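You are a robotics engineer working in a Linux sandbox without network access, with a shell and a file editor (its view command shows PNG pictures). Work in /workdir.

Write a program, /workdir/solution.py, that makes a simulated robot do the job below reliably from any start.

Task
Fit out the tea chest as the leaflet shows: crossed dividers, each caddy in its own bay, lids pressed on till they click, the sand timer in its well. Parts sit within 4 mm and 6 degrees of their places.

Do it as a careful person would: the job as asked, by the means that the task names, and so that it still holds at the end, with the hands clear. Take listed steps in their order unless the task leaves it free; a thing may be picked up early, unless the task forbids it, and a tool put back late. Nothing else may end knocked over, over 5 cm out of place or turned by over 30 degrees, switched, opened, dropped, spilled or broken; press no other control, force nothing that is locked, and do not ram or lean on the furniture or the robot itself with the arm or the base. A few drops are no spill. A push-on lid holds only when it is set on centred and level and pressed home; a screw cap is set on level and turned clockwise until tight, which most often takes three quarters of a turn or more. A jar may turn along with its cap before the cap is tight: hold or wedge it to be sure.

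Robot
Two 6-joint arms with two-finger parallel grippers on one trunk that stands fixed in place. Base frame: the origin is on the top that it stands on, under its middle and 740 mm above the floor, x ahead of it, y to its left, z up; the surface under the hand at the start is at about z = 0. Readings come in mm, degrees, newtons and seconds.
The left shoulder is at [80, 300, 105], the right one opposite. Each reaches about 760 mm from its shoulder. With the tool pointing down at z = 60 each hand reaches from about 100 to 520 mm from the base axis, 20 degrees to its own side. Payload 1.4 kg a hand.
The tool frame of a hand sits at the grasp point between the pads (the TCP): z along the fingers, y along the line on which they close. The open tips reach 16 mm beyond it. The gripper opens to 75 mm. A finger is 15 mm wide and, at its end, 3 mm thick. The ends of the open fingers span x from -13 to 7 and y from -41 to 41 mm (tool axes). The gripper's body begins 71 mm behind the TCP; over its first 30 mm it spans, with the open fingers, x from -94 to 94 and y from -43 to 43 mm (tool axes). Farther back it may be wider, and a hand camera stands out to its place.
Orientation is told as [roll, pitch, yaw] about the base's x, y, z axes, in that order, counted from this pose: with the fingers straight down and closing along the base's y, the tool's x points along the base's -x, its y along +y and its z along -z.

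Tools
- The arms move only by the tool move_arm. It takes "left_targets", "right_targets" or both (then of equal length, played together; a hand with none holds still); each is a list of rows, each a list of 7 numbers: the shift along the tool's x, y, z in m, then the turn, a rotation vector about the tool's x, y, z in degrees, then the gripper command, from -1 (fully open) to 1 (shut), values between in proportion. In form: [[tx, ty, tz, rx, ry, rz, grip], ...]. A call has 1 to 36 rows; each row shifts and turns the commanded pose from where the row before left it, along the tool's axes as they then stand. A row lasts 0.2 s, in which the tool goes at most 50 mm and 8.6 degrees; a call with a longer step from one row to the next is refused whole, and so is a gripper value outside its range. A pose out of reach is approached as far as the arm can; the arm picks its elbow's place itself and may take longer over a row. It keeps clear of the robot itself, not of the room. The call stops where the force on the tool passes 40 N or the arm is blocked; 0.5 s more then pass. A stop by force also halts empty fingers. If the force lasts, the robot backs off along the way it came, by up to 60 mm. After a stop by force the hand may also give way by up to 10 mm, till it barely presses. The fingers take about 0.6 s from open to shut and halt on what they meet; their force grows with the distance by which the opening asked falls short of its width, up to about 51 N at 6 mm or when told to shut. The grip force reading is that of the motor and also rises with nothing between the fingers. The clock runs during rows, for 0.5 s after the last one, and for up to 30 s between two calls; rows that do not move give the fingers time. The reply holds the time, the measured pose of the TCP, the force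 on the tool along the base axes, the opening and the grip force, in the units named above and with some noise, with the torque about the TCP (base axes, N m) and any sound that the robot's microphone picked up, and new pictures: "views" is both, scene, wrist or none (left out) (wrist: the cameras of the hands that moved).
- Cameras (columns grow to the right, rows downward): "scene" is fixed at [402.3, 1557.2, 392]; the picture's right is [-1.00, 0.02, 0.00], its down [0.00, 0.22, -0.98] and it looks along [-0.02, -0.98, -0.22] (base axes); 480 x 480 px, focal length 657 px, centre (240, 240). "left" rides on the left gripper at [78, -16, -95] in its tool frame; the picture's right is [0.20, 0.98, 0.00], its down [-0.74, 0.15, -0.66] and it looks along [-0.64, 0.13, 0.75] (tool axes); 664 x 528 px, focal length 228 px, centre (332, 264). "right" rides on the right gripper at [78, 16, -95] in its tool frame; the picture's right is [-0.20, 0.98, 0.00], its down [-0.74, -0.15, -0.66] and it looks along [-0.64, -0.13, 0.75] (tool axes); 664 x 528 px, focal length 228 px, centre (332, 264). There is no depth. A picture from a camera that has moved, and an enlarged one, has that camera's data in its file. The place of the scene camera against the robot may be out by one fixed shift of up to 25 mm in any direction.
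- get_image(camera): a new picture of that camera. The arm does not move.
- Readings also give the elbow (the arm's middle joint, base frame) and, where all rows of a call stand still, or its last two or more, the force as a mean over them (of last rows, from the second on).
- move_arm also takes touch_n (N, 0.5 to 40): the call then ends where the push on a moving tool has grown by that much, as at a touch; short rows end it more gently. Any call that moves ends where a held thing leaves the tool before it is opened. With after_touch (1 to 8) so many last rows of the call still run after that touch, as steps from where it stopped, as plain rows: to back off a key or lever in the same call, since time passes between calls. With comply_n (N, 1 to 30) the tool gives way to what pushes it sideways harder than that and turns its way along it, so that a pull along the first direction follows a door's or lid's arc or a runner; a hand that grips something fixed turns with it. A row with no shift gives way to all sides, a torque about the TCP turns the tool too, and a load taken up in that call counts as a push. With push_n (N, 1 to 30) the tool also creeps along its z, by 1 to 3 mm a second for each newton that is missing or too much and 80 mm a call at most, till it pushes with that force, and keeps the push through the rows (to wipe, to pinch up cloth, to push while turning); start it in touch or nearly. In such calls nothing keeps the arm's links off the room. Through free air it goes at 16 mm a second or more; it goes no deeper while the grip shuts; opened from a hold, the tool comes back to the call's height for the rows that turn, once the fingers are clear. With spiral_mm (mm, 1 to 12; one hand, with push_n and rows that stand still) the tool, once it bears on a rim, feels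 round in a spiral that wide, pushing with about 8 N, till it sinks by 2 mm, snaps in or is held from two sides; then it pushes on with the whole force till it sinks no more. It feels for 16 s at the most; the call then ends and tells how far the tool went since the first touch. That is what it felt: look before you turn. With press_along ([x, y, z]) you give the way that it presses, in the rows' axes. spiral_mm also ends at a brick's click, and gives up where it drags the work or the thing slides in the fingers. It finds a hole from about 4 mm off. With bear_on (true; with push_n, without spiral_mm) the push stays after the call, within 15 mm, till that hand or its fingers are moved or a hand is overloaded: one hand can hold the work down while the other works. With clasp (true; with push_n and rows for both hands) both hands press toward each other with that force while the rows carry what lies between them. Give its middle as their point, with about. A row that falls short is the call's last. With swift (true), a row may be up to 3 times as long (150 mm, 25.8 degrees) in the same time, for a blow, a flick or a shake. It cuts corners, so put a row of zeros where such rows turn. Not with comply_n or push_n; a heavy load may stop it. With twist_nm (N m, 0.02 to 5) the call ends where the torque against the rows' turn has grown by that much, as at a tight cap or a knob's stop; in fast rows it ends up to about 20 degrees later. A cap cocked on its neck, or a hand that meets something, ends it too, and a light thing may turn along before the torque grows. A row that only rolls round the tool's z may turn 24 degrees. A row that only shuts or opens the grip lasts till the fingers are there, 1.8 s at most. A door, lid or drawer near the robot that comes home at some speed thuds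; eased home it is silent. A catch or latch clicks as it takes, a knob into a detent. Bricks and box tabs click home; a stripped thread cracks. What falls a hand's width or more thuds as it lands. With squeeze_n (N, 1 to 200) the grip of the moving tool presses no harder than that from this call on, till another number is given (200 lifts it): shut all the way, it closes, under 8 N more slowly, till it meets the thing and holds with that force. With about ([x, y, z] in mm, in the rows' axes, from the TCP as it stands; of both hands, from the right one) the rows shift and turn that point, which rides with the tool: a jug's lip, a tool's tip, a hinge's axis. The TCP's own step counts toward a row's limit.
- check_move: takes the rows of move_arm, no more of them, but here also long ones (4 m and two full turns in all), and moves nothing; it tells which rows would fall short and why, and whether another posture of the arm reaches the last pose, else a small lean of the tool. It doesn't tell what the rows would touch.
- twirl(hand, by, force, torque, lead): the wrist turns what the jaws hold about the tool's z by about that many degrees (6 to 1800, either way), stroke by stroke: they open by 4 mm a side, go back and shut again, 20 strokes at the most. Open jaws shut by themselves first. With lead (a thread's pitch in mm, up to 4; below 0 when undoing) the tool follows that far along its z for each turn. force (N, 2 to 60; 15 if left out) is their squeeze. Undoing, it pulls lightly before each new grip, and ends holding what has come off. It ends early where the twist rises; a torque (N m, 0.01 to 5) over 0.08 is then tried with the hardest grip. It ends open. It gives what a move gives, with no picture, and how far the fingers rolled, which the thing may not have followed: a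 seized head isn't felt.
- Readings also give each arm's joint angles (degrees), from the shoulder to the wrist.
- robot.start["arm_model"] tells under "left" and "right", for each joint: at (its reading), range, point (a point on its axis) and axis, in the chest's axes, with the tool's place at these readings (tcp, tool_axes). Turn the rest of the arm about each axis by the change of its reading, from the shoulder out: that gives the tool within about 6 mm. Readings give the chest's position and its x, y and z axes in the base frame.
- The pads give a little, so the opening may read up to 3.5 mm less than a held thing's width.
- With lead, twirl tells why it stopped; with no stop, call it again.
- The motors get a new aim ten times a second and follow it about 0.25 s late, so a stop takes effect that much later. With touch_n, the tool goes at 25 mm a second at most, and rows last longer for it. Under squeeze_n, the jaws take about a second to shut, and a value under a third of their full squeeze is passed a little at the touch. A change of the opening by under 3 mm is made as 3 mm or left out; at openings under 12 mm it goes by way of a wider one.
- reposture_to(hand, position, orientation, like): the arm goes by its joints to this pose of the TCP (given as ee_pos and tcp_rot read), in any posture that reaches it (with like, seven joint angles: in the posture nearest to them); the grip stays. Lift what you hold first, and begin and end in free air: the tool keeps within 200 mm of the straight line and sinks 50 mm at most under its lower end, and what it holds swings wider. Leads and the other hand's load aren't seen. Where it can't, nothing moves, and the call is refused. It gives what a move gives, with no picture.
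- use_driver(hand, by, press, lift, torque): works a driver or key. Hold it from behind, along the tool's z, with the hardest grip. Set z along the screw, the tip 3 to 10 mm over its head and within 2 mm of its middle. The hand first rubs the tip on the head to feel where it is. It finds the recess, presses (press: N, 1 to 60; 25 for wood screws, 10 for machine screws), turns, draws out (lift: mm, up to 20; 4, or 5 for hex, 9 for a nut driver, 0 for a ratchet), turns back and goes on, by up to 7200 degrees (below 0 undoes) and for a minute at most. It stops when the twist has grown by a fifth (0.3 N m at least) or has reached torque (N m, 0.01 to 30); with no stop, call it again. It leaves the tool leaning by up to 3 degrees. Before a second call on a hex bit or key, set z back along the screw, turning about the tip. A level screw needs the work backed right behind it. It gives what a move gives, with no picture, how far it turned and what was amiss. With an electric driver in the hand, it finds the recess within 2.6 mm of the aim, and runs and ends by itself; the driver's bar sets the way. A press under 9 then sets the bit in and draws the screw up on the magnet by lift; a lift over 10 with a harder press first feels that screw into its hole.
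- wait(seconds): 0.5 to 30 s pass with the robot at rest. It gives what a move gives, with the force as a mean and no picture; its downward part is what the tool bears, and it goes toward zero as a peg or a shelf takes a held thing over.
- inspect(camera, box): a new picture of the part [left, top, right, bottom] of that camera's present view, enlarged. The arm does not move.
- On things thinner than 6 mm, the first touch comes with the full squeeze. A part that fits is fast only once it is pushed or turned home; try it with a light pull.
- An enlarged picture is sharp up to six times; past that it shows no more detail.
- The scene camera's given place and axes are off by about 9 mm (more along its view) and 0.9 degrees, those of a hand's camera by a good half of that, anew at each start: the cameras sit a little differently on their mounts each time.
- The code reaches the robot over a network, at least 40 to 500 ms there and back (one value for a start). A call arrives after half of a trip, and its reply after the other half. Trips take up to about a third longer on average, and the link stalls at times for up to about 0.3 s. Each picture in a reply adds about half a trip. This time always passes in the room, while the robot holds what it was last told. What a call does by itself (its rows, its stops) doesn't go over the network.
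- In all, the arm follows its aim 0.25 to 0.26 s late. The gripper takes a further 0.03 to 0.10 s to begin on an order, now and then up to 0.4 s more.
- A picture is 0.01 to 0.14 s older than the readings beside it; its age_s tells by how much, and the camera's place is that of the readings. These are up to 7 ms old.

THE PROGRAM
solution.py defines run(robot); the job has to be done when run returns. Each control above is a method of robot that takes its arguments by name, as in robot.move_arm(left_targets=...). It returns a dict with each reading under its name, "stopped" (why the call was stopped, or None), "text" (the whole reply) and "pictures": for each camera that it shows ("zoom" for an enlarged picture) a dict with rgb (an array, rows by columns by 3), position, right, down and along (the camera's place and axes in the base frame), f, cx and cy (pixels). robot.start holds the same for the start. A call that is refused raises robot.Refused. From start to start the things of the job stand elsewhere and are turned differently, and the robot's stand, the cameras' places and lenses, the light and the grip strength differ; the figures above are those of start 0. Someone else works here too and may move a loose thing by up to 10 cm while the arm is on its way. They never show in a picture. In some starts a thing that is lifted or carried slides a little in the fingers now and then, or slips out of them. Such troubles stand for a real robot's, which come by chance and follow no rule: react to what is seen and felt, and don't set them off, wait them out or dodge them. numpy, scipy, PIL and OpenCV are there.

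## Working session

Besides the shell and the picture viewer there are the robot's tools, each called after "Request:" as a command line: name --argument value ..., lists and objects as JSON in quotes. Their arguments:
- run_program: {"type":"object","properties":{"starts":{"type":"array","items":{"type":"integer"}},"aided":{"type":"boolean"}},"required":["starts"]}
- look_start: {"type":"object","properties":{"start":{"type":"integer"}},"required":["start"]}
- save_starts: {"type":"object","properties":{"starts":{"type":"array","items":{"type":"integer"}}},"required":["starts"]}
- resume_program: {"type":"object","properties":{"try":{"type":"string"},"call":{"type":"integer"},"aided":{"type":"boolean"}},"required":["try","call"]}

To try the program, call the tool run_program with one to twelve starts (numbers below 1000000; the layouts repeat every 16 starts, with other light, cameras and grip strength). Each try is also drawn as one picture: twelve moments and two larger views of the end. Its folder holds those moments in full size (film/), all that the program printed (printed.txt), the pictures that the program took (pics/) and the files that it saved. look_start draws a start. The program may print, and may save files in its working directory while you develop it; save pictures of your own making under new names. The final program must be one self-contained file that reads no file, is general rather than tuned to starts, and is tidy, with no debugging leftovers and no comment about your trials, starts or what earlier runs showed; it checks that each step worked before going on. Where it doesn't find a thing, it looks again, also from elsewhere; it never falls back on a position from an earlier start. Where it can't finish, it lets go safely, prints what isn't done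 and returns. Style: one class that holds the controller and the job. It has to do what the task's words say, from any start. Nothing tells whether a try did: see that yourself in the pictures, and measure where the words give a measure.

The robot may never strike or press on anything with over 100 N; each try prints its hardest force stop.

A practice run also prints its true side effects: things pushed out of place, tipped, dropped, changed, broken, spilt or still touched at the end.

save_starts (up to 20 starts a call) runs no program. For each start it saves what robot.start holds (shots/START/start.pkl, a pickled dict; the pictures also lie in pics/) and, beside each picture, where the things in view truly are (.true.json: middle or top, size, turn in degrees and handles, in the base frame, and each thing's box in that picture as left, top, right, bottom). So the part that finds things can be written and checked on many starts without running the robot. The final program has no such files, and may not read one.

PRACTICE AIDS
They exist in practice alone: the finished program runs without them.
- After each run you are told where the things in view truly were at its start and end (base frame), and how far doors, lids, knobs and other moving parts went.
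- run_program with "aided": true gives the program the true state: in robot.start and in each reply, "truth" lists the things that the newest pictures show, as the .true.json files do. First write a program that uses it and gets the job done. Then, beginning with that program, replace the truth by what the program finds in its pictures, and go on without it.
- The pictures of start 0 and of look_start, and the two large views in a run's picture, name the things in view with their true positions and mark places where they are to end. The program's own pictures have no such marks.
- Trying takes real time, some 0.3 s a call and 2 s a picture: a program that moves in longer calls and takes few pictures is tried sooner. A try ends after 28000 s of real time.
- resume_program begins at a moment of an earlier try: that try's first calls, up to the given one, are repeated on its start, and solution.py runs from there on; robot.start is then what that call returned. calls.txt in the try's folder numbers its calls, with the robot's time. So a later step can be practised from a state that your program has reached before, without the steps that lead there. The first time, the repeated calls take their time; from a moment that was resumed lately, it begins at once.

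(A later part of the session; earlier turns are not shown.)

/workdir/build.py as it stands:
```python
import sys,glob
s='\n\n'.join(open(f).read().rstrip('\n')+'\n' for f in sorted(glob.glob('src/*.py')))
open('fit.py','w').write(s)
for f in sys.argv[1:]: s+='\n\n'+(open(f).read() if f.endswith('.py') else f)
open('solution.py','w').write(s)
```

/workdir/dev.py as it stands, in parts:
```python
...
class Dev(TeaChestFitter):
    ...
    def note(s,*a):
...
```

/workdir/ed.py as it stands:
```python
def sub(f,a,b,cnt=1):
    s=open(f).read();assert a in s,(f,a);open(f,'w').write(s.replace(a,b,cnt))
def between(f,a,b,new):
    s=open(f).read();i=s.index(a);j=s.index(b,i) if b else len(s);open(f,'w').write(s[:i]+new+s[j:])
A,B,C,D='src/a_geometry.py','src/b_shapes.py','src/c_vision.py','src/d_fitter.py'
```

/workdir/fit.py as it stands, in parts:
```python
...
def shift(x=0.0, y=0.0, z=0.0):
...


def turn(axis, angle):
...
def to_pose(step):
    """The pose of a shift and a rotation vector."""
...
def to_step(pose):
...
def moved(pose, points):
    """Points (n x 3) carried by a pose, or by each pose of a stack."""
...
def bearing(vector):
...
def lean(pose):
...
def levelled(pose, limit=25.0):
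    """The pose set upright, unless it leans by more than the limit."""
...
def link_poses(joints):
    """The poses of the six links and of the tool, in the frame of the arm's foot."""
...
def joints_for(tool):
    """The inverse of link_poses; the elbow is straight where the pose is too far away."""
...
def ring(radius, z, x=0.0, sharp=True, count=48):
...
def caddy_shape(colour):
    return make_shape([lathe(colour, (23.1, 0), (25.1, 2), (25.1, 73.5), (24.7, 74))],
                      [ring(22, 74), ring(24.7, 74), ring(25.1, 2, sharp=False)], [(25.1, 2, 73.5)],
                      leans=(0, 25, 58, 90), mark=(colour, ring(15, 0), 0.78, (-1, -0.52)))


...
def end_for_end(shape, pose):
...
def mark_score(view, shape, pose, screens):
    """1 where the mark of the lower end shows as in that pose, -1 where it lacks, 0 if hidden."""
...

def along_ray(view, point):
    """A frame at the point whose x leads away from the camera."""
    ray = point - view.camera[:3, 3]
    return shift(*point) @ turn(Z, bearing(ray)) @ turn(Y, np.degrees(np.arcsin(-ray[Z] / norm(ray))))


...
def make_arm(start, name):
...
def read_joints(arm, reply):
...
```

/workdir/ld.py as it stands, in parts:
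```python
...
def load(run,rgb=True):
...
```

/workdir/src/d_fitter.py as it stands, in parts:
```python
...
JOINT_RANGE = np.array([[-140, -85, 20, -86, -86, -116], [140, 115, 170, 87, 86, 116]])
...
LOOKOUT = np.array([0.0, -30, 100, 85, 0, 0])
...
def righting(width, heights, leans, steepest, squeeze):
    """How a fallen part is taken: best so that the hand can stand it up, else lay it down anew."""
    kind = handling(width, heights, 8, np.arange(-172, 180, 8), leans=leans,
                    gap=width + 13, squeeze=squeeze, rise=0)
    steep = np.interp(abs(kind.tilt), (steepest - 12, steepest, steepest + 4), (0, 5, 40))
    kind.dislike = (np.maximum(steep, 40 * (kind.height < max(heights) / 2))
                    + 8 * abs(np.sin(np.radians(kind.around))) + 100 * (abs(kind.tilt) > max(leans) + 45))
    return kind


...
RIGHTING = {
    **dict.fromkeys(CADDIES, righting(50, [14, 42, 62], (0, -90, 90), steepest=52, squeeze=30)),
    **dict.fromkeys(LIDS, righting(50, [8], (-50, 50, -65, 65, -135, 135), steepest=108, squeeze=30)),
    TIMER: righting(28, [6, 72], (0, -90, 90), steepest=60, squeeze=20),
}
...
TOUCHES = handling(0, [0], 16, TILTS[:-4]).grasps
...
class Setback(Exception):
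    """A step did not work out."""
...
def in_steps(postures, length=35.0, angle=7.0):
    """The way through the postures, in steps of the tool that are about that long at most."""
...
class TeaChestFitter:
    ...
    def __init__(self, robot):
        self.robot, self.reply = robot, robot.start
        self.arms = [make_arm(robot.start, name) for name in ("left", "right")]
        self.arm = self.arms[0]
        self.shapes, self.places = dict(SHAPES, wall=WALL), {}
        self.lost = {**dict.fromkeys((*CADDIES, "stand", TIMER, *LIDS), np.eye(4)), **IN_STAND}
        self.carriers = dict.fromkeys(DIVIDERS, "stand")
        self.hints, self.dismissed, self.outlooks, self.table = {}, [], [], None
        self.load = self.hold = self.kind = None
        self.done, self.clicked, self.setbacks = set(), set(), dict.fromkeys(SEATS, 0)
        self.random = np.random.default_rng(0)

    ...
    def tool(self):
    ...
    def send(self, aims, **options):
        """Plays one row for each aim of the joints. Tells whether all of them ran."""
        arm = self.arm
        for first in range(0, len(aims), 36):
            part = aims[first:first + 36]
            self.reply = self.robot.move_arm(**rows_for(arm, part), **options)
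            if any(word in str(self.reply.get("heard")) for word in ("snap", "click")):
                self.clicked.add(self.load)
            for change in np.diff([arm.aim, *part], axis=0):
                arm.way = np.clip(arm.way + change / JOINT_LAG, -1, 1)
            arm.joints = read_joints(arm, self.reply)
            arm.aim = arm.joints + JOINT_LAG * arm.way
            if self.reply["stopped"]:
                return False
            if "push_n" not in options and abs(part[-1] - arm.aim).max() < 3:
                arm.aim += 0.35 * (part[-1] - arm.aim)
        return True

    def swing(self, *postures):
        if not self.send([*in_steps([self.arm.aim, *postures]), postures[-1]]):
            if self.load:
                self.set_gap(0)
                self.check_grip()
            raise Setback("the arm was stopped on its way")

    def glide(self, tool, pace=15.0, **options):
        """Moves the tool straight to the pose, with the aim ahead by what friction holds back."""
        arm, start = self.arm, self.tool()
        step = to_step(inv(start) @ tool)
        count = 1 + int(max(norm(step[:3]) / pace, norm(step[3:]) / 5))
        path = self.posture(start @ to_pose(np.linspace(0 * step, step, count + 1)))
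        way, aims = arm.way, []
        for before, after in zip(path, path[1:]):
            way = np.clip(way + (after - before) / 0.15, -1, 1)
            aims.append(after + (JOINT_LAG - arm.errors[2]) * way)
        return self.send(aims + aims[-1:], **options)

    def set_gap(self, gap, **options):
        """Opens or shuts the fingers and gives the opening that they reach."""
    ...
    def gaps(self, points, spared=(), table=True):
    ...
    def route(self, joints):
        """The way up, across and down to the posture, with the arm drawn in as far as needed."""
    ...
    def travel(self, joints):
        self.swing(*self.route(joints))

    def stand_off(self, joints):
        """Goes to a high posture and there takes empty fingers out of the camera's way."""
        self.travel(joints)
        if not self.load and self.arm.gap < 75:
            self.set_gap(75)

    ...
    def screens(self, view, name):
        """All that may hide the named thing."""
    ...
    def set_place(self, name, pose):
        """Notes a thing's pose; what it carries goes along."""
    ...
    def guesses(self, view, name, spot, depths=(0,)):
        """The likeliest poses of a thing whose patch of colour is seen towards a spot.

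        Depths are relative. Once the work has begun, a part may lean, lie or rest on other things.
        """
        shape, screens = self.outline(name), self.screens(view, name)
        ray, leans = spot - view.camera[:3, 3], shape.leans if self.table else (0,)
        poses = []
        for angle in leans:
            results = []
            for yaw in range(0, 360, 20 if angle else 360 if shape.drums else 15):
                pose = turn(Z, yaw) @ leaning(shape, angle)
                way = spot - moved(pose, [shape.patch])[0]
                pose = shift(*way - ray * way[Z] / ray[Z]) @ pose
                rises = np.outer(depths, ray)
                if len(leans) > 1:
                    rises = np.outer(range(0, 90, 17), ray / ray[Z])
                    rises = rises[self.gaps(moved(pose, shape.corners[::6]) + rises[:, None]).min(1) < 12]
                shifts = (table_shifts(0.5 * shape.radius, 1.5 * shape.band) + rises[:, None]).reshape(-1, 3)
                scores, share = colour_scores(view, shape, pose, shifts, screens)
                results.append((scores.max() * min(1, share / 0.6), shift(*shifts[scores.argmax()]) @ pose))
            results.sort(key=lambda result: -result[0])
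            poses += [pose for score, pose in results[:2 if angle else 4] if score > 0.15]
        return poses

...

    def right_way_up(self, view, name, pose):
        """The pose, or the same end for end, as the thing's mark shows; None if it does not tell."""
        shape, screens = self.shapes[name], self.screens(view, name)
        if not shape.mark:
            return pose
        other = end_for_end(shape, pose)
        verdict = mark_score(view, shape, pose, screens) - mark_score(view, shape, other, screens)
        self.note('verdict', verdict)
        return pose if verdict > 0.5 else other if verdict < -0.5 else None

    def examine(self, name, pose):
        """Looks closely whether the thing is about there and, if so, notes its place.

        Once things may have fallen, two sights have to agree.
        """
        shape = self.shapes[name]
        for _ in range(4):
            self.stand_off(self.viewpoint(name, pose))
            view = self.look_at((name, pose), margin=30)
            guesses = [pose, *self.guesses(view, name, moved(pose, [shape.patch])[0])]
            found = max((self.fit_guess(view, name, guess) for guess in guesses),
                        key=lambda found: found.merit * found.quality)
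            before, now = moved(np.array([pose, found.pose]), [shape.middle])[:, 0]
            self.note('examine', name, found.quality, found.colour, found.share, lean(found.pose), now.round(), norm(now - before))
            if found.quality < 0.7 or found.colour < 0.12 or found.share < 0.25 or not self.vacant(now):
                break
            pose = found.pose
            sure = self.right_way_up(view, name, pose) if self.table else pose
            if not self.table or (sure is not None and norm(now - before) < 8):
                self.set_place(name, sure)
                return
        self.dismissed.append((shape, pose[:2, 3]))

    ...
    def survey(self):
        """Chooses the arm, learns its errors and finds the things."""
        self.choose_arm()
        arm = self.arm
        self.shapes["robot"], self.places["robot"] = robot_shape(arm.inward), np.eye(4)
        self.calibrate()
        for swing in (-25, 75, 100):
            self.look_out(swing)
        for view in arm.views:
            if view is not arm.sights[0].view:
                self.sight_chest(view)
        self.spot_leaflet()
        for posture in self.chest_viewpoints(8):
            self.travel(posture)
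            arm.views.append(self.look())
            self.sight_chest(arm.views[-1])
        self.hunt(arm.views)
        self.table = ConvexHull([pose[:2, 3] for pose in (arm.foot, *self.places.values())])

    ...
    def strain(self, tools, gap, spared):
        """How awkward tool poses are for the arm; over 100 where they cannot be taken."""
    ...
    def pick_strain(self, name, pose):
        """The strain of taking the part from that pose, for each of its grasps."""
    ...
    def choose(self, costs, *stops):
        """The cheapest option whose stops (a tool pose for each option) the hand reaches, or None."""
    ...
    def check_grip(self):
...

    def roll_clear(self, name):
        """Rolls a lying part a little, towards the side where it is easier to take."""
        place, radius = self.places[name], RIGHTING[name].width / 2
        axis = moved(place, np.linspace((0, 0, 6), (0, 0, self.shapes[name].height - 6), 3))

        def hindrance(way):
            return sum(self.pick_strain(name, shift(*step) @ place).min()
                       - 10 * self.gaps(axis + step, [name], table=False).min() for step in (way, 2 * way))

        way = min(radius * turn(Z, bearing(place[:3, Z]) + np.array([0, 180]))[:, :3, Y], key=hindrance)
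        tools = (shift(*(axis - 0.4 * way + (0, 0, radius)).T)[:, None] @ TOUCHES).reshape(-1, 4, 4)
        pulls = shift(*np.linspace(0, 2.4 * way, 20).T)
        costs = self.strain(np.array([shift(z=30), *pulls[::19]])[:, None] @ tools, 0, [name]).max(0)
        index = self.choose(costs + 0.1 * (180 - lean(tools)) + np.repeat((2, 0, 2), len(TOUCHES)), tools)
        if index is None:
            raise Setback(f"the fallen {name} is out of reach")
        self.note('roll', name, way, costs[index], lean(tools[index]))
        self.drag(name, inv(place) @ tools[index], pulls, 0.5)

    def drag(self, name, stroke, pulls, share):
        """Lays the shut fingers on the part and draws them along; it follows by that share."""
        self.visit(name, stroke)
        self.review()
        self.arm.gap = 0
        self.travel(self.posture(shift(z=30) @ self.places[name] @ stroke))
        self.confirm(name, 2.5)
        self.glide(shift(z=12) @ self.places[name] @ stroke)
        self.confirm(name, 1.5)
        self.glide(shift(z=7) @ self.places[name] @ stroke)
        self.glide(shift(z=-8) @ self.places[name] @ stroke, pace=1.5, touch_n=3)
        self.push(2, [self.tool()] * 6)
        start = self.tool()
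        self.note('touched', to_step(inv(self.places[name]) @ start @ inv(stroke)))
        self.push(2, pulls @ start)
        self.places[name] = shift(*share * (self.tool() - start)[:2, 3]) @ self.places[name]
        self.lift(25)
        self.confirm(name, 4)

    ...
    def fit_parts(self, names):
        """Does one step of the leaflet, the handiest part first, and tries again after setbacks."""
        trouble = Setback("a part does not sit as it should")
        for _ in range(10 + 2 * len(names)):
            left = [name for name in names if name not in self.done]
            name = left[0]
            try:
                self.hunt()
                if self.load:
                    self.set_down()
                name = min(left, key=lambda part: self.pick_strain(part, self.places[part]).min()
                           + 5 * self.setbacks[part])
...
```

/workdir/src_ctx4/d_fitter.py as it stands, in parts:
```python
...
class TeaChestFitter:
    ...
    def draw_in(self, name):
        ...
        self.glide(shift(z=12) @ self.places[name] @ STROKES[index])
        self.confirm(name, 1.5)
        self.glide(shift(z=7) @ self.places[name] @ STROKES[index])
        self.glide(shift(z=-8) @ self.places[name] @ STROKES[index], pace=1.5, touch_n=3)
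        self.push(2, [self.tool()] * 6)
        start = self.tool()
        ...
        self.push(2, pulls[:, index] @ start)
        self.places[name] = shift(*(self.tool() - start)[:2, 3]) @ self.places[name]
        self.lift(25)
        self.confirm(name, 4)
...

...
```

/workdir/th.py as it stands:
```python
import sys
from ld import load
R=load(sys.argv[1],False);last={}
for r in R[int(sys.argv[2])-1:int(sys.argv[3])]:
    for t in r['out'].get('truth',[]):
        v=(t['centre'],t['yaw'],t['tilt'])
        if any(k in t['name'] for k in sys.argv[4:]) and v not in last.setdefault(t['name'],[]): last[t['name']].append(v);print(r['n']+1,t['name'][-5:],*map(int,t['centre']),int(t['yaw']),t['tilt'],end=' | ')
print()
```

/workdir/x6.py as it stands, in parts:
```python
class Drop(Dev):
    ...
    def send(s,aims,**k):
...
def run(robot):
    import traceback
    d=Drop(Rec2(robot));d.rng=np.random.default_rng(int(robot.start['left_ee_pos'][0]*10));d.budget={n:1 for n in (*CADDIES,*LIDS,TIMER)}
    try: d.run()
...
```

```bash
cd /workdir && ./fl 030 | grep -v "rest 0"
```

```text
== runs/030_start1
[153] DROP blue
[183] DROP green
[213] DROP yellow
[243] DROP red
[319] stand up green caddy -28 88 92 62 40.30
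[334] rest 90 [310 -35] -7.09
[346] stand up green caddy 128 89 -52 42 10.40
[361] REPLY stopped in row 29 (left hand): the held thing left the tool; the commanded pose is n
[362] Missing('the green caddy')
[373] stand up blue caddy -34 90 100 14 40.53
[387] rest 90 [370 4] -4.97
[399] stand up blue caddy 119 89 -44 42 4.56
[442] REPLY stopped in row 6 (left hand): the held thing left the tool; the commanded pose is no
[443] Missing('the blue caddy')
[457] stand up blue caddy -8 90 92 14 40.14
[471] rest 90 [113 -86] -6.74
[482] stand up blue caddy 127 90 -44 42 7.23
[539] stand up green caddy -66 86 -116 14 42.45
[554] rest -90 [175 -49] -4.05
[565] stand up green caddy -123 89 -92 14 40.53
[579] rest -90 [238 -72] -18.68
[590] stand up green caddy -175 88 -44 42 2.71
[663] DROP lid
[693] DROP lid
[720] DROP lid
[738] Missing('the lid 4')
[811] stand up lid 2 97 134 -92 8 7.51
[826] rest -50 [362 390] 2.32
[901] DROP lid
[959] DROP sand
[971] stand up sand timer 8 86 60 72 13.36
[1024] END 11 1513.60
== runs/030_start2
[178] DROP green
[211] DROP yellow
[241] DROP blue
[283] DROP red
[301] stand up blue caddy 0 88 92 14 40.01
[306] Missing('the green caddy')
[880] DEFEAT not found: green caddy
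[896] DROP sand
[920] stand up sand timer 173 151 -132 6 40.38
[933] Setback('there is no room to put the sand timer down')
[933] DEFEAT there is no room to put the sand timer down
[938] END 2 1890.90
== runs/030_start4
[135] Missing('the yellow caddy')
[162] DROP green
[195] DROP red
[225] DROP blue
[261] DROP yellow
[304] stand up green caddy 13 90 100 14 40.30
[319] rest 90 [195 169] 0.80
[330] stand up green caddy -119 90 -52 42 8.27
[387] stand up red caddy 32 89 108 14 41.69
[388] REPLY None {'left hand out of reach, approached as far as the arm can': "row 20 (row 20: t
[402] rest 90 [ 95 130] 3.09
[424] END 4 670.10
== runs/030_start6
[151] DROP blue
[184] DROP red
[202] REPLY None {'left hand out of reach, approached as far as the arm can': "row 14 (row 14: t
[220] DROP yellow
[244] Missing('the blue caddy')
[306] DROP green
[354] stand up red caddy -58 89 92 14 40.65
[369] rest 90 [133 -46] -6.26
[381] stand up red caddy 122 90 -44 42 5.19
[437] stand up blue caddy -63 87 92 14 40.76
[452] rest 90 [221 -32] -5.88
[464] stand up blue caddy 124 90 -92 14 40.54
[478] rest -90 [238 -72] -18.77
[479] REPLY stopped in row 15 (left hand): the held thing left the tool; the commanded pose is 
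[480] Missing('the blue caddy')
[491] stand up blue caddy 71 90 92 62 40.56
[505] rest 90 [201 -72] -8.95
[517] stand up blue caddy 128 89 -44 42 5.88
[591] DROP lid
[618] DROP lid
[653] DROP lid
[678] DROP lid
[785] stand up lid 2 -145 134 -108 8 7.75
[800] rest -65 [266 370] -0.58
[806] REPLY None {'left hand out of reach, approached as far as the arm can': 'row 5 (row 5: jo
[862] DROP sand
[888] roll sand timer [10 -9 0 ] 9 143.00
[902] roll sand timer [-10 9 0 ] 8 150.00
[917] roll sand timer [10 -9 0 ] 8 143.00
[932] Missing('the sand timer')
[953] roll sand timer [10 -9 0 ] 7 143.00
[967] Missing('the sand timer')
[974] Setback('the fallen sand timer is out of reach')
[974] DEFEAT the fallen sand timer is out of reach
[975] END 10 1468.20
== runs/030_start8
[161] DROP green
[339] DEFEAT not found: green caddy
[356] DROP sand
[400] END 3 776.30
```

```bash
cd /workdir && grep -E "DROP|down|sits" runs/030_start1/log.txt | cut -c1-90 | head -20; cat > ex <<'E'
#!/bin/bash
grep -v " fit" runs/$1/log.txt | awk -F'[[ ]' -v a=$2 -v b=$3 '$2>=a && $2<=b' | sed 's/ [0-9]*s\]/]/; s/  */ /g' | cut -c1-${4:-110}
E
chmod +x ex; ./ex 030_start8 161 200; ./ex 030_start2 178 205;  ./ex 030_start2 306 350; ./ex 030_start4 402 430
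```

```text
[98 28s] down [ 0.05 -0.25  0.54  0.04  0.05  0.05]
[101 29s] sits pale divider [-0.37 -0.18  1.21  0.    0.    0.08]
[130 31s] down [0.3  0.33 1.47 0.1  0.25 0.28]
[133 31s] sits dark divider [-0.41 -0.01  1.44  0.    0.    0.16]
[153 33s] DROP blue caddy [233.43 125.56 209.41]
[183 38s] DROP green caddy [307.5  203.02 200.94]
[213 45s] DROP yellow caddy [266.93  99.74 219.8 ]
[243 51s] DROP red caddy [  80.75 -115.41  221.2 ]
[280 56s] down [ 0.13  1.43 -0.38  0.26  0.04  0.09]
[283 57s] sits yellow caddy [ 0.68  1.31 -0.52  0.    0.    0.09]
[315 59s] down [-0.97 -1.   -0.46 -0.05  0.07  0.36]
[318 60s] sits red caddy [-0.39 -1.53 -0.79  0.    0.    0.24]
[535 105s] down [-1.18 -0.14 -0.03  0.06  0.23  0.04]
[538 105s] sits blue caddy [-0.69 -0.47 -0.7   0.    0.    0.14]
[643 126s] down [ 0.31  0.35 -0.58  0.02 -0.32 -0.27]
[646 126s] sits green caddy [ 0.02  0.69 -1.15  0.    0.   -0.12]
[663 127s] DROP lid 4 [289.38 163.75 173.29]
[693 134s] DROP lid 1 [471.12 126.98 135.92]
[720 141s] DROP lid 2 [316.28 184.46 172.37]
[770 152s] down [-0.59  0.14  1.3   0.26  0.04  0.2 ]
[161] DROP green caddy [310.47 102.62 199.87]
[162] TROUBLE Missing('the green caddy is not where it was')
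[167] examine green caddy 0.13 0.03 1.00 0.00 [135. -57. 38.] 5.42
[169] find green caddy 7 | b0.56 q0.66 c0.93 [ 1.7 -3.8 -3.3 150. ] | b0.32 q0.60 c0.59 [-14.2 27.6 38.7 -90.5
[172] examine green caddy 0.60 0.63 0.99 90.02 [159. -13. 24.] 29.78
[175] examine green caddy 0.56 0.95 1.00 0.00 [158. 19. 34.] 9.04
[178] examine green caddy 0.58 0.99 1.00 0.00 [157. 16. 34.] 4.48
[184] find green caddy 7 | b0.49 q0.70 c0.81 [ -1.8 -4.9 -4.4 150. ] | b0.40 q0.75 c0.63 [21.2 34.2 32.6 31.8]
[187] examine green caddy 0.61 0.76 1.00 0.00 [158. 19. 33.] 7.61
[190] examine green caddy 0.65 0.85 1.00 0.00 [159. 18. 34.] 9.30
[193] examine green caddy 0.64 0.89 1.00 0.00 [156. 17. 33.] 10.03
[195] find green caddy 7 | b0.54 q0.74 c0.81 [ 3.1 -1.5 -3.7 150. ] | b0.32 q0.65 c0.52 [-26.1 3.7 26.5 132.2]
[198] examine green caddy 0.62 0.95 1.00 0.00 [159. 17. 35.] 8.22
[178] DROP green caddy [355.06 108.16 202.64]
[179] TROUBLE Missing('the green caddy is not where it was')
[184] examine green caddy 0.14 0.00 1.00 0.00 [276. -54. 37.] 2.91
[186] find green caddy 7 | b0.47 q0.88 c0.57 [-19.7 21.8 18.8 -85.6] | b0.47 q0.88 c0.57 [-19.7 21.8 18.8 -85.
[189] examine green caddy 0.80 0.75 1.00 91.22 [382. 11. 23.] 9.14
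[189] verdict 1.00
[192] examine green caddy 0.87 0.79 0.95 88.55 [382. 11. 22.] 1.60
[192] verdict 1.00
[195] label 111.48 4 [-0.8 -3.4 0.1 1. ]
[197] plan yellow caddy 145 2.09 1.18 22
[306] TROUBLE Missing('the green caddy is not where it was')
[309] examine green caddy 0.38 0.23 0.98 90.43 [393. 34. 26.] 25.98
[311] find green caddy 7 | b0.35 q0.84 c0.48 [-29.3 33.9 23.6 71.4] | b0.35 q0.84 c0.48 [-29.3 33.9 23.6 71.4]
[314] examine green caddy 0.91 0.68 1.00 89.36 [421. 48. 23.] 12.37
[314] verdict 0.00
[317] examine green caddy 0.88 0.71 0.75 89.13 [421. 45. 23.] 3.08
[317] verdict 0.00
[320] examine green caddy 0.90 0.70 0.83 88.25 [426. 44. 19.] 6.80
[320] verdict 0.00
[323] examine green caddy 0.92 0.70 1.00 90.48 [418. 46. 23.] 9.03
[323] verdict 0.00
[326] examine green caddy 0.91 0.58 0.57 87.68 [421. 44. 23.] 20.99
[326] verdict 0.00
[329] examine green caddy 0.90 0.74 0.80 88.59 [420. 45. 21.] 2.13
[329] verdict 0.00
[332] examine green caddy 0.91 0.75 0.76 89.40 [419. 43. 24.] 2.88
[332] verdict 0.00
[335] examine green caddy 0.90 0.71 0.79 89.98 [421. 46. 23.] 3.25
[335] verdict 0.00
[338] examine green caddy 0.77 0.66 0.55 90.86 [422. 45. 24.] 19.26
[338] verdict 0.00
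[341] examine green caddy 0.89 0.72 0.90 93.12 [419. 45. 20.] 4.70
[341] verdict 0.00
[344] examine green caddy 0.94 0.76 1.00 88.85 [419. 46. 23.] 2.95
[344] verdict 0.00
[347] examine green caddy 0.89 0.71 1.00 89.72 [419. 46. 22.] 0.83
[347] verdict 0.00
[349] find green caddy 7 | b0.42 q0.83 c0.58 [-30.6 27.3 31.8 -95.6] | b0.42 q0.83 c0.58 [-30.6 27.3 31.8 -95.
[402] rest 90 [ 95.54 130.52] 3.09
[409] unreachable [-70. -8. 99. 77. -23. -96.]
[410] unreachable [ -76. 5. 86. 81. -11. -105.]
[411] unreachable [-61. -7. 101. 69. -19. -64.]
[412] unreachable [-66. 5. 88. 76. 9. -62.]
[413] unreachable [-71. 5. 79. 76. -3. -82.]
[414] unreachable [-112. -34. 121. 67. 7. -10.]
[415] unreachable [-49. -26. 115. 80. 6. 102.]
[416] unreachable [-48. -21. 115. 75. -25. -42.]
[417] unreachable [-79. 1. 92. 76. -4. -61.]
[418] unreachable [-84. -4. 95. 84. -16. -89.]
[419] unreachable [-45. -17. 111. 78. -23. -69.]
[420] unreachable [-107. -31. 122. 61. 18. 29.]
[421] unreachable [-59. -34. 118. 79. -10. 65.]
[424] END 4 670.10
```

```bash
cd /workdir && python mont.py v/a.png 3 0.6 runs/030_start8/o0178.jpg runs/030_start2/o0317.jpg runs/030_start2/o0344.jpg; python th.py 030_start8 161 200 caddy; python - <<'E'
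from ld import load
R=load('030_start4',False)
for r in R[401:424:]:
    o=r['out']
    if r['name']=='move_arm': print(r['n'],o['left_joint angles'],o['left_ee_pos'])
    elif r['n'] in(408,414,421): print(o['text'][:300])
E
```

```text
161 caddy 93 134 37 86 0 | 161 caddy 158 19 37 -150 180 | 161 caddy 204 227 37 141 0 | 161 caddy 137 -186 37 -77 0 | 161 y lid 607 406 14 84 0 | 161 y lid 556 326 14 121 0 | 161 y lid 483 428 14 -90 0 | 161 y lid 510 201 14 51 0 | 
402 [82.3, -17.3, 0.0, 134.9, 65.6, 76.2, -114.9] [84.7, 110.7, 50.8]
404 [82.6, -16.8, 0.0, 136.5, 63.7, 75.8, -114.8] [82.5, 111.1, 43.0]
405 [82.8, -15.9, 0.0, 137.9, 61.7, 75.8, -114.7] [81.6, 111.4, 34.6]
406 [82.7, -15.9, 0.0, 137.9, 61.7, 75.7, -114.7] [81.7, 111.3, 34.3]
407 [80.3, -17.7, 0.0, 130.9, 70.9, 75.9, -117.0] [89.6, 111.2, 69.5]
left hand would fall short: row 5 (row 5: joint 4, 6 at its end (1 is at the shoulder); short by 3.0 mm and 0.0 degrees; another posture of the arm reaches the last pose)
left hand would fall short: row 3 (row 3: joint 4, 6 at its end (1 is at the shoulder); short by 3.0 mm and 0.0 degrees; another posture of the arm reaches the last pose)
every row is in reach
422 [80.1, -18.2, 0.0, 114.9, 86.8, 75.9, -117.3] [90.7, 109.8, 140.8]
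423 [1.8, -29.0, 0.0, 98.9, 85.9, 91.2, -0.1] [219.8, 298.5, 239.5]
```

View /workdir/v/a.png

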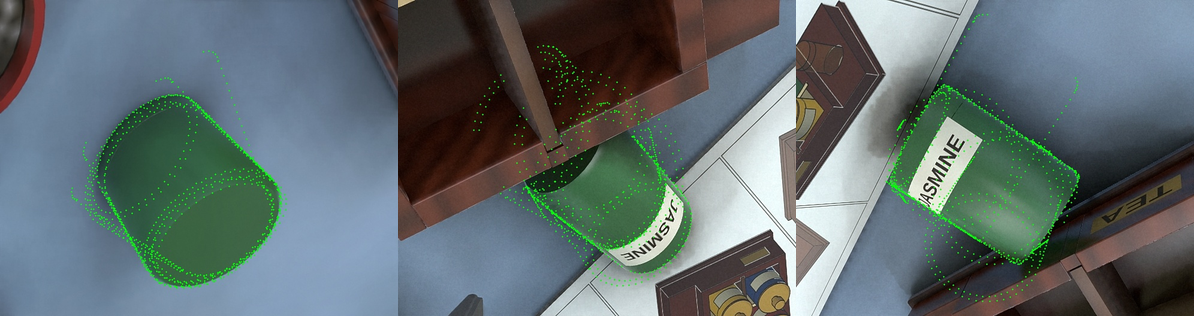

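```bash
cd /workdir && python - <<'E'
from ld import load
from fit import *
np.set_printoptions(suppress=True,linewidth=200,precision=1)
R=load('030_start4',False)
arm=make_arm(R[0]['out'],'left')
for n in (407,422,423):
    r=R[n];o=r['out'];rows=np.array(r['args']['left_targets']);print(n,len(rows),read_joints(arm,o),{a:b for a,b in o.items() if a not in R[0]['out']})
P=link_poses(read_joints(arm,R[407]['out']))[-1]
for k,row in enumerate(R[422]['args']['left_targets']):
    P=P@to_pose(np.array(row[:6])*(1000,1000,1000,1,1,1))
    if k%4==0: print(joints_for(P),P[:3,3])
E
tail -4 runs/030_start4/calls.txt | cut -c1-200
```

```text
407 6 [ -80.3  -17.7  130.9   70.8  -14.1 -117. ] {"left joints allow a turn about the tool's z of": [0.0, -250.0]}
422 36 [ -80.1  -18.2  115.    86.7  -14.  -117.3] {'left hand out of reach, approached as far as the arm can': 'row 5 (row 5: joint 4, 6 at its end (1 is at the shoulder); short by 4.0 mm and 0.0 degrees)', "left joints allow a turn about the tool's z of": [0.0, -250.0]}
423 32 [ -1.8 -29.   98.8  85.9   1.2  -0.1] {'left_mean force': [-0.19, -0.18, -0.9], 'right_mean force': [0.13, 0.3, -0.06], "left joints allow a turn about the tool's z of": [90.0, -100.0]}
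[ -80.2  -18.2  127.8   74.4  -14.1 -117.1] [  30.2 -188.7  -20.6]
[ -79.7  -18.   114.    88.2  -14.  -117.5] [  31.5 -188.1   39.4]
[-78.9 -18.6 113.9  87.8 -11.5 -98.1] [  43.7 -173.3   41.8]
[-77.8 -19.4 113.7  87.2  -8.2 -72.3] [  51.6 -153.9   46.5]
[-76.6 -20.2 113.4  86.7  -4.8 -46.4] [  51.2 -138.7   51.4]
[-75.5 -21.  113.2  86.1  -1.5 -20.5] [  45.4 -131.    55.2]
[-74.4 -21.8 113.   85.6   1.9   5.3] [  38.4 -132.3   57.6]
[-73.3 -22.6 112.8  85.1   5.3  31.2] [  34.9 -142.2   59. ]
[-72.1 -23.4 112.6  84.5   8.6  57.1] [  38.7 -158.    60.8]
420 660.7 s check_move
421 661.0 s check_move
422 662.8 s move_arm
423 670.1 s move_arm
```

```bash
cd /workdir && cat > e13.py <<'E'
from ed import *
sub(B,'ring(24.7, 74), ring(25.1, 2, sharp=False)]','ring(24.7, 74), ring(25.1, 2, sharp=False), ring(23.1, 0)]')
sub(B,'leans=(0, 25, 58, 90)','leans=(0, 25, 58, 90, 122, 180)')
sub(D,'20 if angle else 360','20 if angle % 180 else 360')
sub(D,'''            if "push_n" not in options and abs(part[-1] - arm.aim).max() < 3:
                arm.aim +=''','''            if abs(part[-1] - arm.aim).max() > 3:
                break
            if "push_n" not in options:
                arm.aim +=''')
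sub(D,'Tells whether all of them ran.','Tells whether nothing stopped them.')
between(D,'    def swing(','    def glide(','''    def swing(self, *postures):
        """Turns the joints through the postures as far as they will go. Tells whether they arrived."""
        aims = np.clip(in_steps([self.arm.aim, *postures, postures[-1]]), *JOINT_RANGE)
        if not self.send(aims):
            if self.load:
                self.set_gap(0)
                self.check_grip()
            raise Setback("the arm was stopped on its way")
        wanted, reached = link_poses([aims[-1], self.arm.joints])[-1]
        return norm(to_step(inv(wanted) @ reached)) < 15

''')
sub(D,'''        self.swing(*self.route(joints))

''','''        """Goes to the posture, if need be by way of the lookout."""
        if not self.swing(*self.route(joints)):
            self.swing(*self.route(LOOKOUT))
            if not self.swing(*self.route(joints)):
                raise Setback("the arm does not get where it should")

''')
sub(D,'''        self.travel(joints)
        if not self.load and''','''        self.swing(*self.route(joints))
        if not self.load and''')
sub(D,'''            self.travel(posture)
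''','''            self.stand_off(posture)
''')
between(D,'    def right_way_up(','    def examine(','')
sub(C,'''def along_ray(''','''def right_way_up(view, shape, pose, screens):
    """Above zero if the shape's ends show as in that pose, below zero if the other way round."""
    if not shape.mark:
        return 1.0
    return mark_score(view, shape, pose, screens) - mark_score(view, shape, end_for_end(shape, pose), screens)


def along_ray(''')
sub(D,'''        for _ in range(4):
            self.stand_off(self.viewpoint''','''        for needed in (0.5, 0.5, 0.5, 0.0):
            self.stand_off(self.viewpoint''')
between(D,'''            pose = found.pose
            sure =''','''                return
        self.dismissed''','''            pose, verdict = found.pose, 1.0
            if self.table:
                verdict = right_way_up(view, shape, pose, self.screens(view, name))
                self.note('verdict', verdict)
            if abs(verdict) >= needed and (not self.table or norm(now - before) < 10):
                self.set_place(name, levelled(end_for_end(shape, pose), 7) if verdict < 0 else pose)
''')
sub(D,'100 * (abs(kind.tilt) > max(leans) + 45))','np.maximum(abs(kind.tilt) - max(leans) - 25, 0) ** 2 / 10)')
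between(D,'    def roll_clear(','    def drag(','''    def roll_clear(self, name):
        """Rolls or slides a lying part a little, towards where it is easier to take."""
        place, radius = self.places[name], RIGHTING[name].width / 2
        axis = moved(place, np.linspace((0, 0, 12), (0, 0, self.shapes[name].height - 12), 3))

        def hindrance(way):
            return (sum(self.pick_strain(name, shift(*times * way) @ place).min() for times in (1.5, 4))
                    - 10 * self.gaps(axis + way, [name], table=False).min())

        way = min(radius * turn(Z, bearing(place[:3, Z]) + np.arange(0, 360, 90))[:, :3, X], key=hindrance)
        tools = (shift(*(axis - 0.4 * way + (0, 0, radius)).T)[:, None] @ TOUCHES).reshape(-1, 4, 4)
        pulls = shift(*np.linspace(0, 2.4 * way, 20).T)
        costs = self.strain(np.array([shift(z=30), *pulls[::19]])[:, None] @ tools, 0, [name]).max(0)
        index = self.choose(costs + 0.1 * (180 - lean(tools)) + np.repeat((2, 0, 2), len(TOUCHES)), tools)
        if index is None:
            raise Setback(f"the fallen {name} is out of reach")
        self.note('roll', name, way, costs[index], lean(tools[index]))
        self.drag(name, inv(place) @ tools[index], pulls)

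''')
sub(D,'''    def drag(self, name, stroke, pulls, share):
        """Lays the shut fingers on the part and draws them along; it follows by that share."""''','''    def drag(self, name, stroke, pulls):
        """Lays the shut fingers on the part and draws it along under them."""''')
sub(D,'shift(*share * (self.tool()','shift(*(self.tool()')
sub(D,'range(10 + 2 * len(names))','range(12 + 3 * len(names))')
E
python e13.py; sed -i 's/d.budget={n:1 for n in (\*CADDIES,\*LIDS,TIMER)}/d.budget={n:1 for n in (*CADDIES[:2],*LIDS[:2],TIMER)}/' x6.py; python build.py dev.py x6.py; ./ex 030_start6 678 785 90 | grep -vE "verdict|wiggle|down|pressed|closed" | head -30
```

```text
[678] DROP lid 1 [211.06 270.85 137.2 ]
[679] TROUBLE Missing('the lid 1 is not where it was')
[684] examine lid 1 0.25 0.31 1.00 98.75 [207. 256. 17.] 24.74
[686] find lid 1 36 | b0.62 q0.76 c0.90 [ 1.1 -0.4 -2. 113. ] | b0.33 q0.78 c0.59 [-20.7 7
[689] examine lid 1 0.96 0.90 1.00 0.00 [223. 271. 14.] 1.77
[691] plan lid 3 124 1.83 0.12 15
[719] REPLY None {'heard': 'snap'}
[724] plan lid 4 169 2.03 0.07 30
[750] REPLY None {'heard': 'snap'}
[755] plan lid 1 164 4.02 0.03 22
[781] REPLY None {'heard': 'snap'}
[785] stand up lid 2 -145.90 134.66 -108 8 7.75
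```

Request:
run_program --starts '[2,6,8,9,10,13]' --aided true

```text
start 2: the program ran to its end; ended at 1012 s after 618 calls; force stops 0; side effects: none; picture: runs/031_start2/film.png
truly, at the start (base frame, mm): tea chest middle [384.0, 153.0, 26.0], turned 18.0 degrees; pale divider middle [510.0, 378.0, 30.0], turned -70.0 degrees; dark divider middle [461.0, 361.0, 30.0], turned -70.0 degrees; tea caddy middle [146.0, 263.0, 37.0], turned 138.0 degrees; tea caddy middle [276.0, -57.0, 37.0], turned 78.0 degrees; tea caddy middle [214.0, 80.0, 37.0], turned 104.0 degrees; tea caddy middle [103.0, -118.0, 37.0], turned -171.0 degrees; sand timer middle [197.0, 196.0, 39.0], turned -73.0 degrees; caddy lid middle [783.0, 395.0, 14.0], turned 69.0 degrees; caddy lid middle [768.0, 506.0, 14.0], turned 175.0 degrees; caddy lid middle [568.0, 237.0, 14.0], turned -130.0 degrees; caddy lid middle [643.0, 538.0, 14.0], turned 165.0 degrees; divider stand middle [485.0, 370.0, 10.0], turned -160.0 degrees; leaflet middle [548.0, -22.0, 133.0], turned -140.0 degrees
truly, at the end (base frame, mm): tea chest middle [384.0, 153.0, 26.0], turned 18.0 degrees; pale divider middle [363.0, 147.0, 31.0], turned 18.0 degrees; dark divider middle [362.0, 147.0, 31.0], turned -72.0 degrees; tea caddy middle [326.0, 166.0, 46.0], turned 17.0 degrees; tea caddy middle [383.0, 184.0, 46.0], turned 18.0 degrees; tea caddy middle [343.0, 111.0, 46.0], turned 19.0 degrees; tea caddy middle [401.0, 128.0, 46.0], turned 17.0 degrees; sand timer middle [197.0, 196.0, 39.0], turned -73.0 degrees; caddy lid middle [783.0, 395.0, 14.0], turned 69.0 degrees; caddy lid middle [768.0, 506.0, 14.0], turned 175.0 degrees; caddy lid middle [326.0, 166.0, 90.0],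 turned -133.0 degrees; caddy lid middle [383.0, 184.0, 90.0], turned 139.0 degrees; divider stand middle [486.0, 370.0, 10.0], turned -160.0 degrees; leaflet middle [551.0, -24.0, 133.0], turned -140.0 degrees

start 6: the program ran to its end; ended at 1178 s after 826 calls; force stops 0; side effects: none; picture: runs/031_start6/film.png
truly, at the start (base frame, mm): tea chest middle [384.0, 168.0, 26.0], turned -42.0 degrees; pale divider middle [494.0, 353.0, 30.0], turned -29.0 degrees; dark divider middle [469.0, 308.0, 30.0], turned -29.0 degrees; tea caddy middle [182.0, 40.0, 37.0], turned 45.0 degrees; tea caddy middle [244.0, -39.0, 37.0], turned 124.0 degrees; tea caddy middle [271.0, 58.0, 37.0], turned -29.0 degrees; tea caddy middle [109.0, -46.0, 37.0], turned -35.0 degrees; sand timer middle [241.0, 225.0, 39.0], turned -172.0 degrees; caddy lid middle [188.0, 274.0, 14.0], turned -113.0 degrees; caddy lid middle [582.0, 403.0, 14.0], turned 175.0 degrees; caddy lid middle [311.0, 427.0, 14.0], turned 10.0 degrees; caddy lid middle [529.0, 536.0, 14.0], turned -176.0 degrees; divider stand middle [482.0, 331.0, 10.0], turned -119.0 degrees; leaflet middle [590.0, 68.0, 133.0], turned -136.0 degrees
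truly, at the end (base frame, mm): tea chest middle [384.0, 168.0, 26.0], turned -42.0 degrees; pale divider middle [367.0, 183.0, 31.0], turned -42.0 degrees; dark divider middle [367.0, 183.0, 31.0], turned 48.0 degrees; tea caddy middle [365.0, 224.0, 46.0], turned -41.0 degrees; tea caddy middle [410.0, 185.0, 46.0], turned -39.0 degrees; tea caddy middle [325.0, 179.0, 46.0], turned -43.0 degrees; tea caddy middle [371.0, 142.0, 46.0], turned -44.0 degrees; sand timer middle [435.0, 121.0, 48.0], turned 39.0 degrees; caddy lid middle [365.0, 224.0, 90.0], turned -55.0 degrees; caddy lid middle [325.0, 179.0, 90.0], turned 137.0 degrees; caddy lid middle [410.0, 185.0, 90.0], turned -57.0 degrees; caddy lid middle [371.0, 142.0, 90.0], turned 136.0 degrees; divider stand middle [482.0, 331.0, 10.0], turned -119.0 degrees

start 8: the program ran to its end; ended at 2739 s after 1421 calls; force stops 0; side effects: none; picture: runs/031_start8/film.png
truly, at the start (base frame, mm): tea chest middle [320.0, 77.0, 26.0], turned 27.0 degrees; pale divider middle [433.0, 306.0, 30.0], turned -54.0 degrees; dark divider middle [391.0, 275.0, 30.0], turned -54.0 degrees; tea caddy middle [93.0, 134.0, 37.0], turned 86.0 degrees; tea caddy middle [140.0, -55.0, 37.0], turned -83.0 degrees; tea caddy middle [204.0, 227.0, 37.0], turned 141.0 degrees; tea caddy middle [137.0, -186.0, 37.0], turned -77.0 degrees; sand timer middle [63.0, -151.0, 39.0], turned 109.0 degrees; caddy lid middle [607.0, 406.0, 14.0], turned 84.0 degrees; caddy lid middle [556.0, 326.0, 14.0], turned 121.0 degrees; caddy lid middle [483.0, 428.0, 14.0], turned -90.0 degrees; caddy lid middle [510.0, 201.0, 14.0], turned 51.0 degrees; divider stand middle [412.0, 290.0, 10.0], turned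 -144.0 degrees; leaflet middle [516.0, -45.0, 133.0], turned -134.0 degrees
truly, at the end (base frame, mm): tea chest middle [318.0, 76.0, 26.0], turned 27.0 degrees; pale divider middle [299.0, 66.0, 31.0], turned 27.0 degrees; dark divider middle [299.0, 66.0, 31.0], turned -63.0 degrees; tea caddy middle [260.0, 80.0, 46.0], turned 27.0 degrees; tea caddy middle [311.0, 107.0, 46.0], turned 26.0 degrees; tea caddy middle [287.0, 27.0, 46.0], turned 27.0 degrees; tea caddy middle [339.0, 52.0, 46.0], turned 30.0 degrees; sand timer middle [362.0, 118.0, 56.0], turned -123.0 degrees; caddy lid middle [607.0, 406.0, 14.0], turned 84.0 degrees; caddy lid middle [556.0, 326.0, 14.0], turned 121.0 degrees; caddy lid middle [287.0, 27.0, 90.0], turned -154.0 degrees; caddy lid middle [388.0, 103.0, 31.0], turned -94.0 degrees; divider stand middle [412.0, 290.0, 10.0], turned -144.0 degrees; leaflet middle [516.0, -45.0, 133.0], turned -134.0 degrees

start 9: the program ran to its end; ended at 1545 s after 844 calls; force stops 0; side effects: none; picture: runs/031_start9/film.png
truly, at the start (base frame, mm): tea chest middle [261.0, 338.0, 26.0], turned -60.0 degrees; pale divider middle [454.0, 265.0, 30.0], turned -39.0 degrees; dark divider middle [421.0, 224.0, 30.0], turned -39.0 degrees; tea caddy middle [149.0, 174.0, 37.0], turned -89.0 degrees; tea caddy middle [382.0, 77.0, 37.0], turned -4.0 degrees; tea caddy middle [134.0, 65.0, 37.0], turned 116.0 degrees; sand timer middle [286.0, 101.0, 39.0], turned 20.0 degrees; caddy lid middle [510.0, 371.0, 14.0], turned 31.0 degrees; caddy lid middle [420.0, 440.0, 14.0], turned -81.0 degrees; caddy lid middle [639.0, 591.0, 14.0], turned -117.0 degrees; caddy lid middle [700.0, 402.0, 14.0], turned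 76.0 degrees; divider stand middle [437.0, 244.0, 10.0], turned -129.0 degrees; leaflet middle [507.0, -40.0, 133.0], turned -139.0 degrees
truly, at the end (base frame, mm): tea chest middle [261.0, 338.0, 26.0], turned -60.0 degrees; pale divider middle [249.0, 357.0, 31.0], turned -60.0 degrees; dark divider middle [249.0, 358.0, 31.0], turned 30.0 degrees; tea caddy middle [259.0, 395.0, 46.0], turned -71.0 degrees; tea caddy middle [288.0, 348.0, 46.0], turned -60.0 degrees; tea caddy middle [209.0, 367.0, 46.0], turned -60.0 degrees; tea caddy middle [237.0, 318.0, 46.0], turned -59.0 degrees; sand timer middle [294.0, 280.0, 48.0], turned 57.0 degrees; caddy lid middle [356.0, 362.0, 14.0], turned -163.0 degrees; caddy lid middle [420.0, 440.0, 14.0], turned -81.0 degrees; caddy lid middle [639.0, 591.0, 14.0], turned -117.0 degrees; caddy lid middle [700.0, 402.0, 14.0], turned 76.0 degrees; divider stand middle [438.0, 245.0, 10.0], turned -129.0 degrees; leaflet middle [509.0, -42.0, 133.0], turned -139.0 degrees

start 10: the program ran to its end; ended at 1359 s after 773 calls; force stops 0; side effects: none; picture: runs/031_start10/film.png
truly, at the start (base frame, mm): tea chest middle [272.0, -340.0, 26.0], turned 105.0 degrees; pale divider middle [203.0, -53.0, 30.0], turned 31.0 degrees; dark divider middle [230.0, -98.0, 30.0], turned 31.0 degrees; tea caddy middle [444.0, -237.0, 37.0], turned -126.0 degrees; tea caddy middle [357.0, -110.0, 37.0], turned 136.0 degrees; tea caddy middle [391.0, -496.0, 37.0], turned -83.0 degrees; tea caddy middle [522.0, -403.0, 37.0], turned 20.0 degrees; sand timer middle [483.0, -181.0, 39.0], turned 156.0 degrees; caddy lid middle [80.0, -92.0, 14.0], turned 16.0 degrees; caddy lid middle [245.0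, 110.0, 14.0], turned 105.0 degrees; caddy lid middle [-1.0, 156.0, 14.0], turned 153.0 degrees; caddy lid middle [316.0, -11.0, 14.0], turned -59.0 degrees; leaflet middle [622.0, -73.0, 133.0], turned -43.0 degrees; divider stand middle [216.0, -75.0, 10.0], turned -59.0 degrees
truly, at the end (base frame, mm): tea chest middle [272.0, -340.0, 26.0], turned 105.0 degrees; pale divider middle [277.0, -362.0, 31.0], turned -75.0 degrees; dark divider middle [278.0, -362.0, 31.0], turned 15.0 degrees; tea caddy middle [255.0, -397.0, 46.0], turned 103.0 degrees; tea caddy middle [240.0, -341.0, 46.0], turned 105.0 degrees; tea caddy middle [313.0, -384.0, 46.0], turned 105.0 degrees; tea caddy middle [300.0, -327.0, 46.0], turned 106.0 degrees; sand timer middle [253.0, -276.0, 48.0], turned -156.0 degrees; caddy lid middle [255.0, -397.0, 90.0], turned -53.0 degrees; caddy lid middle [313.0, -384.0, 90.0], turned 26.0 degrees; caddy lid middle [300.0, -327.0, 90.0], turned 102.0 degrees; caddy lid middle [240.0, -341.0, 90.0], turned -127.0 degrees; divider stand middle [216.0, -75.0, 10.0], turned -59.0 degrees

start 13: the program ran to its end; ended at 1226 s after 742 calls; force stops 0; side effects: none; picture: runs/031_start13/film.png
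truly, at the start (base frame, mm): tea chest middle [350.0, -206.0, 26.0], turned 178.0 degrees; pale divider middle [315.0, -5.0, 30.0], turned 4.0 degrees; dark divider middle [318.0, -56.0, 30.0], turned 4.0 degrees; tea caddy middle [214.0, -494.0, 37.0], turned 49.0 degrees; tea caddy middle [339.0, -488.0, 37.0], turned 75.0 degrees; tea caddy middle [300.0, -344.0, 37.0], turned 172.0 degrees; tea caddy middle [545.0, -589.0, 37.0], turned 6.0 degrees; sand timer middle [428.0, -416.0, 39.0], turned -26.0 degrees; caddy lid middle [220.0, 159.0, 14.0], turned -90.0 degrees; caddy lid middle [327.0, 169.0, 14.0], turned 3.0 degrees; caddy lid middle [494.0, -68.0, 14.0], turned -147.0 degrees; caddy lid middle [170.0, -40.0, 14.0], turned -148.0 degrees; leaflet middle [660.0, -312.0, 133.0], turned -93.0 degrees; divider stand middle [316.0, -30.0, 10.0], turned -86.0 degrees
truly, at the end (base frame, mm): tea chest middle [350.0, -206.0, 26.0], turned 178.0 degrees; pale divider middle [372.0, -207.0, 31.0], turned -2.0 degrees; dark divider middle [373.0, -207.0, 31.0], turned 87.0 degrees; tea caddy middle [400.0, -238.0, 46.0], turned 179.0 degrees; tea caddy middle [343.0, -234.0, 46.0], turned 177.0 degrees; tea caddy middle [405.0, -179.0, 46.0], turned 176.0 degrees; tea caddy middle [346.0, -175.0, 46.0], turned 176.0 degrees; sand timer middle [282.0, -204.0, 48.0], turned 168.0 degrees; caddy lid middle [405.0, -179.0, 90.0], turned -152.0 degrees; caddy lid middle [346.0, -175.0, 90.0], turned -29.0 degrees; caddy lid middle [343.0, -234.0, 90.0], turned -119.0 degrees; caddy lid middle [400.0, -238.0, 90.0], turned 87.0 degrees; divider stand middle [316.0, -33.0, 10.0], turned -86.0 degrees
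```

```bash
cd /workdir && ./fl 031 | grep -vE "rest|DROP"
```

```text
== runs/031_start10
[278] stand up red caddy 41 89 108 14 40.82
[304] stand up red caddy -113 89 -44 42 5.17
[364] stand up green caddy 11 89 124 14 51.35
[390] stand up green caddy -98 90 -92 14 40.82
[415] stand up green caddy 178 90 -44 42 3.45
[692] stand up sand timer -5 88 100 72 42.10
[717] stand up sand timer -124 90 60 72 18.89
[774] END 11 1359.30
== runs/031_start13
[264] stand up green caddy -67 89 52 42 14.27
[280] REPLY stopped in row 5 (right hand): the held thing left the tool; the commanded pose is n
[281] Missing('the green caddy')
[295] stand up red caddy 11 89 92 62 40.09
[321] stand up red caddy 126 90 -44 42 4.36
[377] stand up green caddy -62 89 92 62 40.59
[404] stand up green caddy -121 89 -44 42 4.03
[589] REPLY stopped in row 11 (right hand): the held thing left the tool; the commanded pose is
[590] Missing('the lid 1')
[688] stand up sand timer -86 89 52 72 5.96
[743] END 11 1225.90
== runs/031_start2
[295] stand up red caddy 13 89 84 62 40.10
[321] stand up green caddy 13 89 100 42 40.17
[346] stand up green caddy 122 90 -44 42 7.28
[402] stand up red caddy -129 90 -92 14 40.52
[428] stand up red caddy 176 90 -44 42 2.44
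[619] CRASH self.fit_parts(names)
TypeError: TeaChestFitter.drag() takes 4 positional arguments but 5 were given
[619] END 8 1011.70
== runs/031_start6
[150] REPLY stopped in row 6 (left hand): the held thing left the tool; the commanded pose is no
[151] Missing('the blue caddy')
[207] REPLY None {'left hand out of reach, approached as far as the arm can': "row 15 (row 15: t
[302] stand up blue caddy -18 89 108 14 40.44
[332] stand up red caddy -64 89 92 62 40.65
[359] stand up red caddy 126 90 -44 42 4.31
[374] REPLY stopped in row 5 (left hand): the held thing left the tool; the commanded pose is no
[375] Missing('the red caddy')
[386] stand up red caddy 119 90 -44 42 5.92
[446] stand up blue caddy 112 90 -92 14 40.65
[472] stand up blue caddy -179 90 -44 42 2.31
[744] stand up sand timer -101 89 -92 72 41.57
[775] stand up sand timer -174 89 -52 72 4.95
[827] END 11 1177.80
== runs/031_start8
[227] Setback('the blue caddy is not seen in the fingers')
[275] Missing('the blue caddy')
[284] Missing('the green caddy')
[330] stand up red caddy -19 89 92 14 40.17
[359] stand up red caddy -122 90 -92 14 40.61
[384] stand up red caddy -169 90 -44 62 4.62
[445] stand up blue caddy -31 89 52 42 18.19
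[679] REPLY None {'left hand out of reach, approached as far as the arm can': "row 35 (row 35: 
[744] DEFEAT not found: lid 1
[757] REPLY None {'left hand out of reach, approached as far as the arm can': "row 10 (row 10: 
[760] REPLY None {'left hand out of reach, approached as far as the arm can': "row 2 (row 2: th
[811] stand up sand timer -167 89 -92 6 41.38
[839] stand up sand timer 178 89 -52 72 4.32
[925] Setback('the sand timer is not seen in the fingers')
[939] Missing('the sand timer')
[951] stand up sand timer -5 87 100 72 40.05
[976] stand up sand timer -128 90 -92 6 40.54
[1003] stand up sand timer -167 90 -52 72 4.45
[1071] Missing('the sand timer')
[1418] REPLY None {'left hand out of reach, approached as far as the arm can': "row 25 (row 25:
[1421] DEFEAT not found: sand timer
[1422] END 7 2738.70
== runs/031_start9
[337] Missing('the blue caddy')
[412] stand up red caddy 24 89 92 62 40.17
[439] stand up red caddy 126 90 -52 42 7.24
[500] stand up green caddy -34 89 108 62 40.60
[527] stand up green caddy 112 90 -52 42 7.51
[794] DEFEAT not found: lid 2
[845] END 7 1544.40
```

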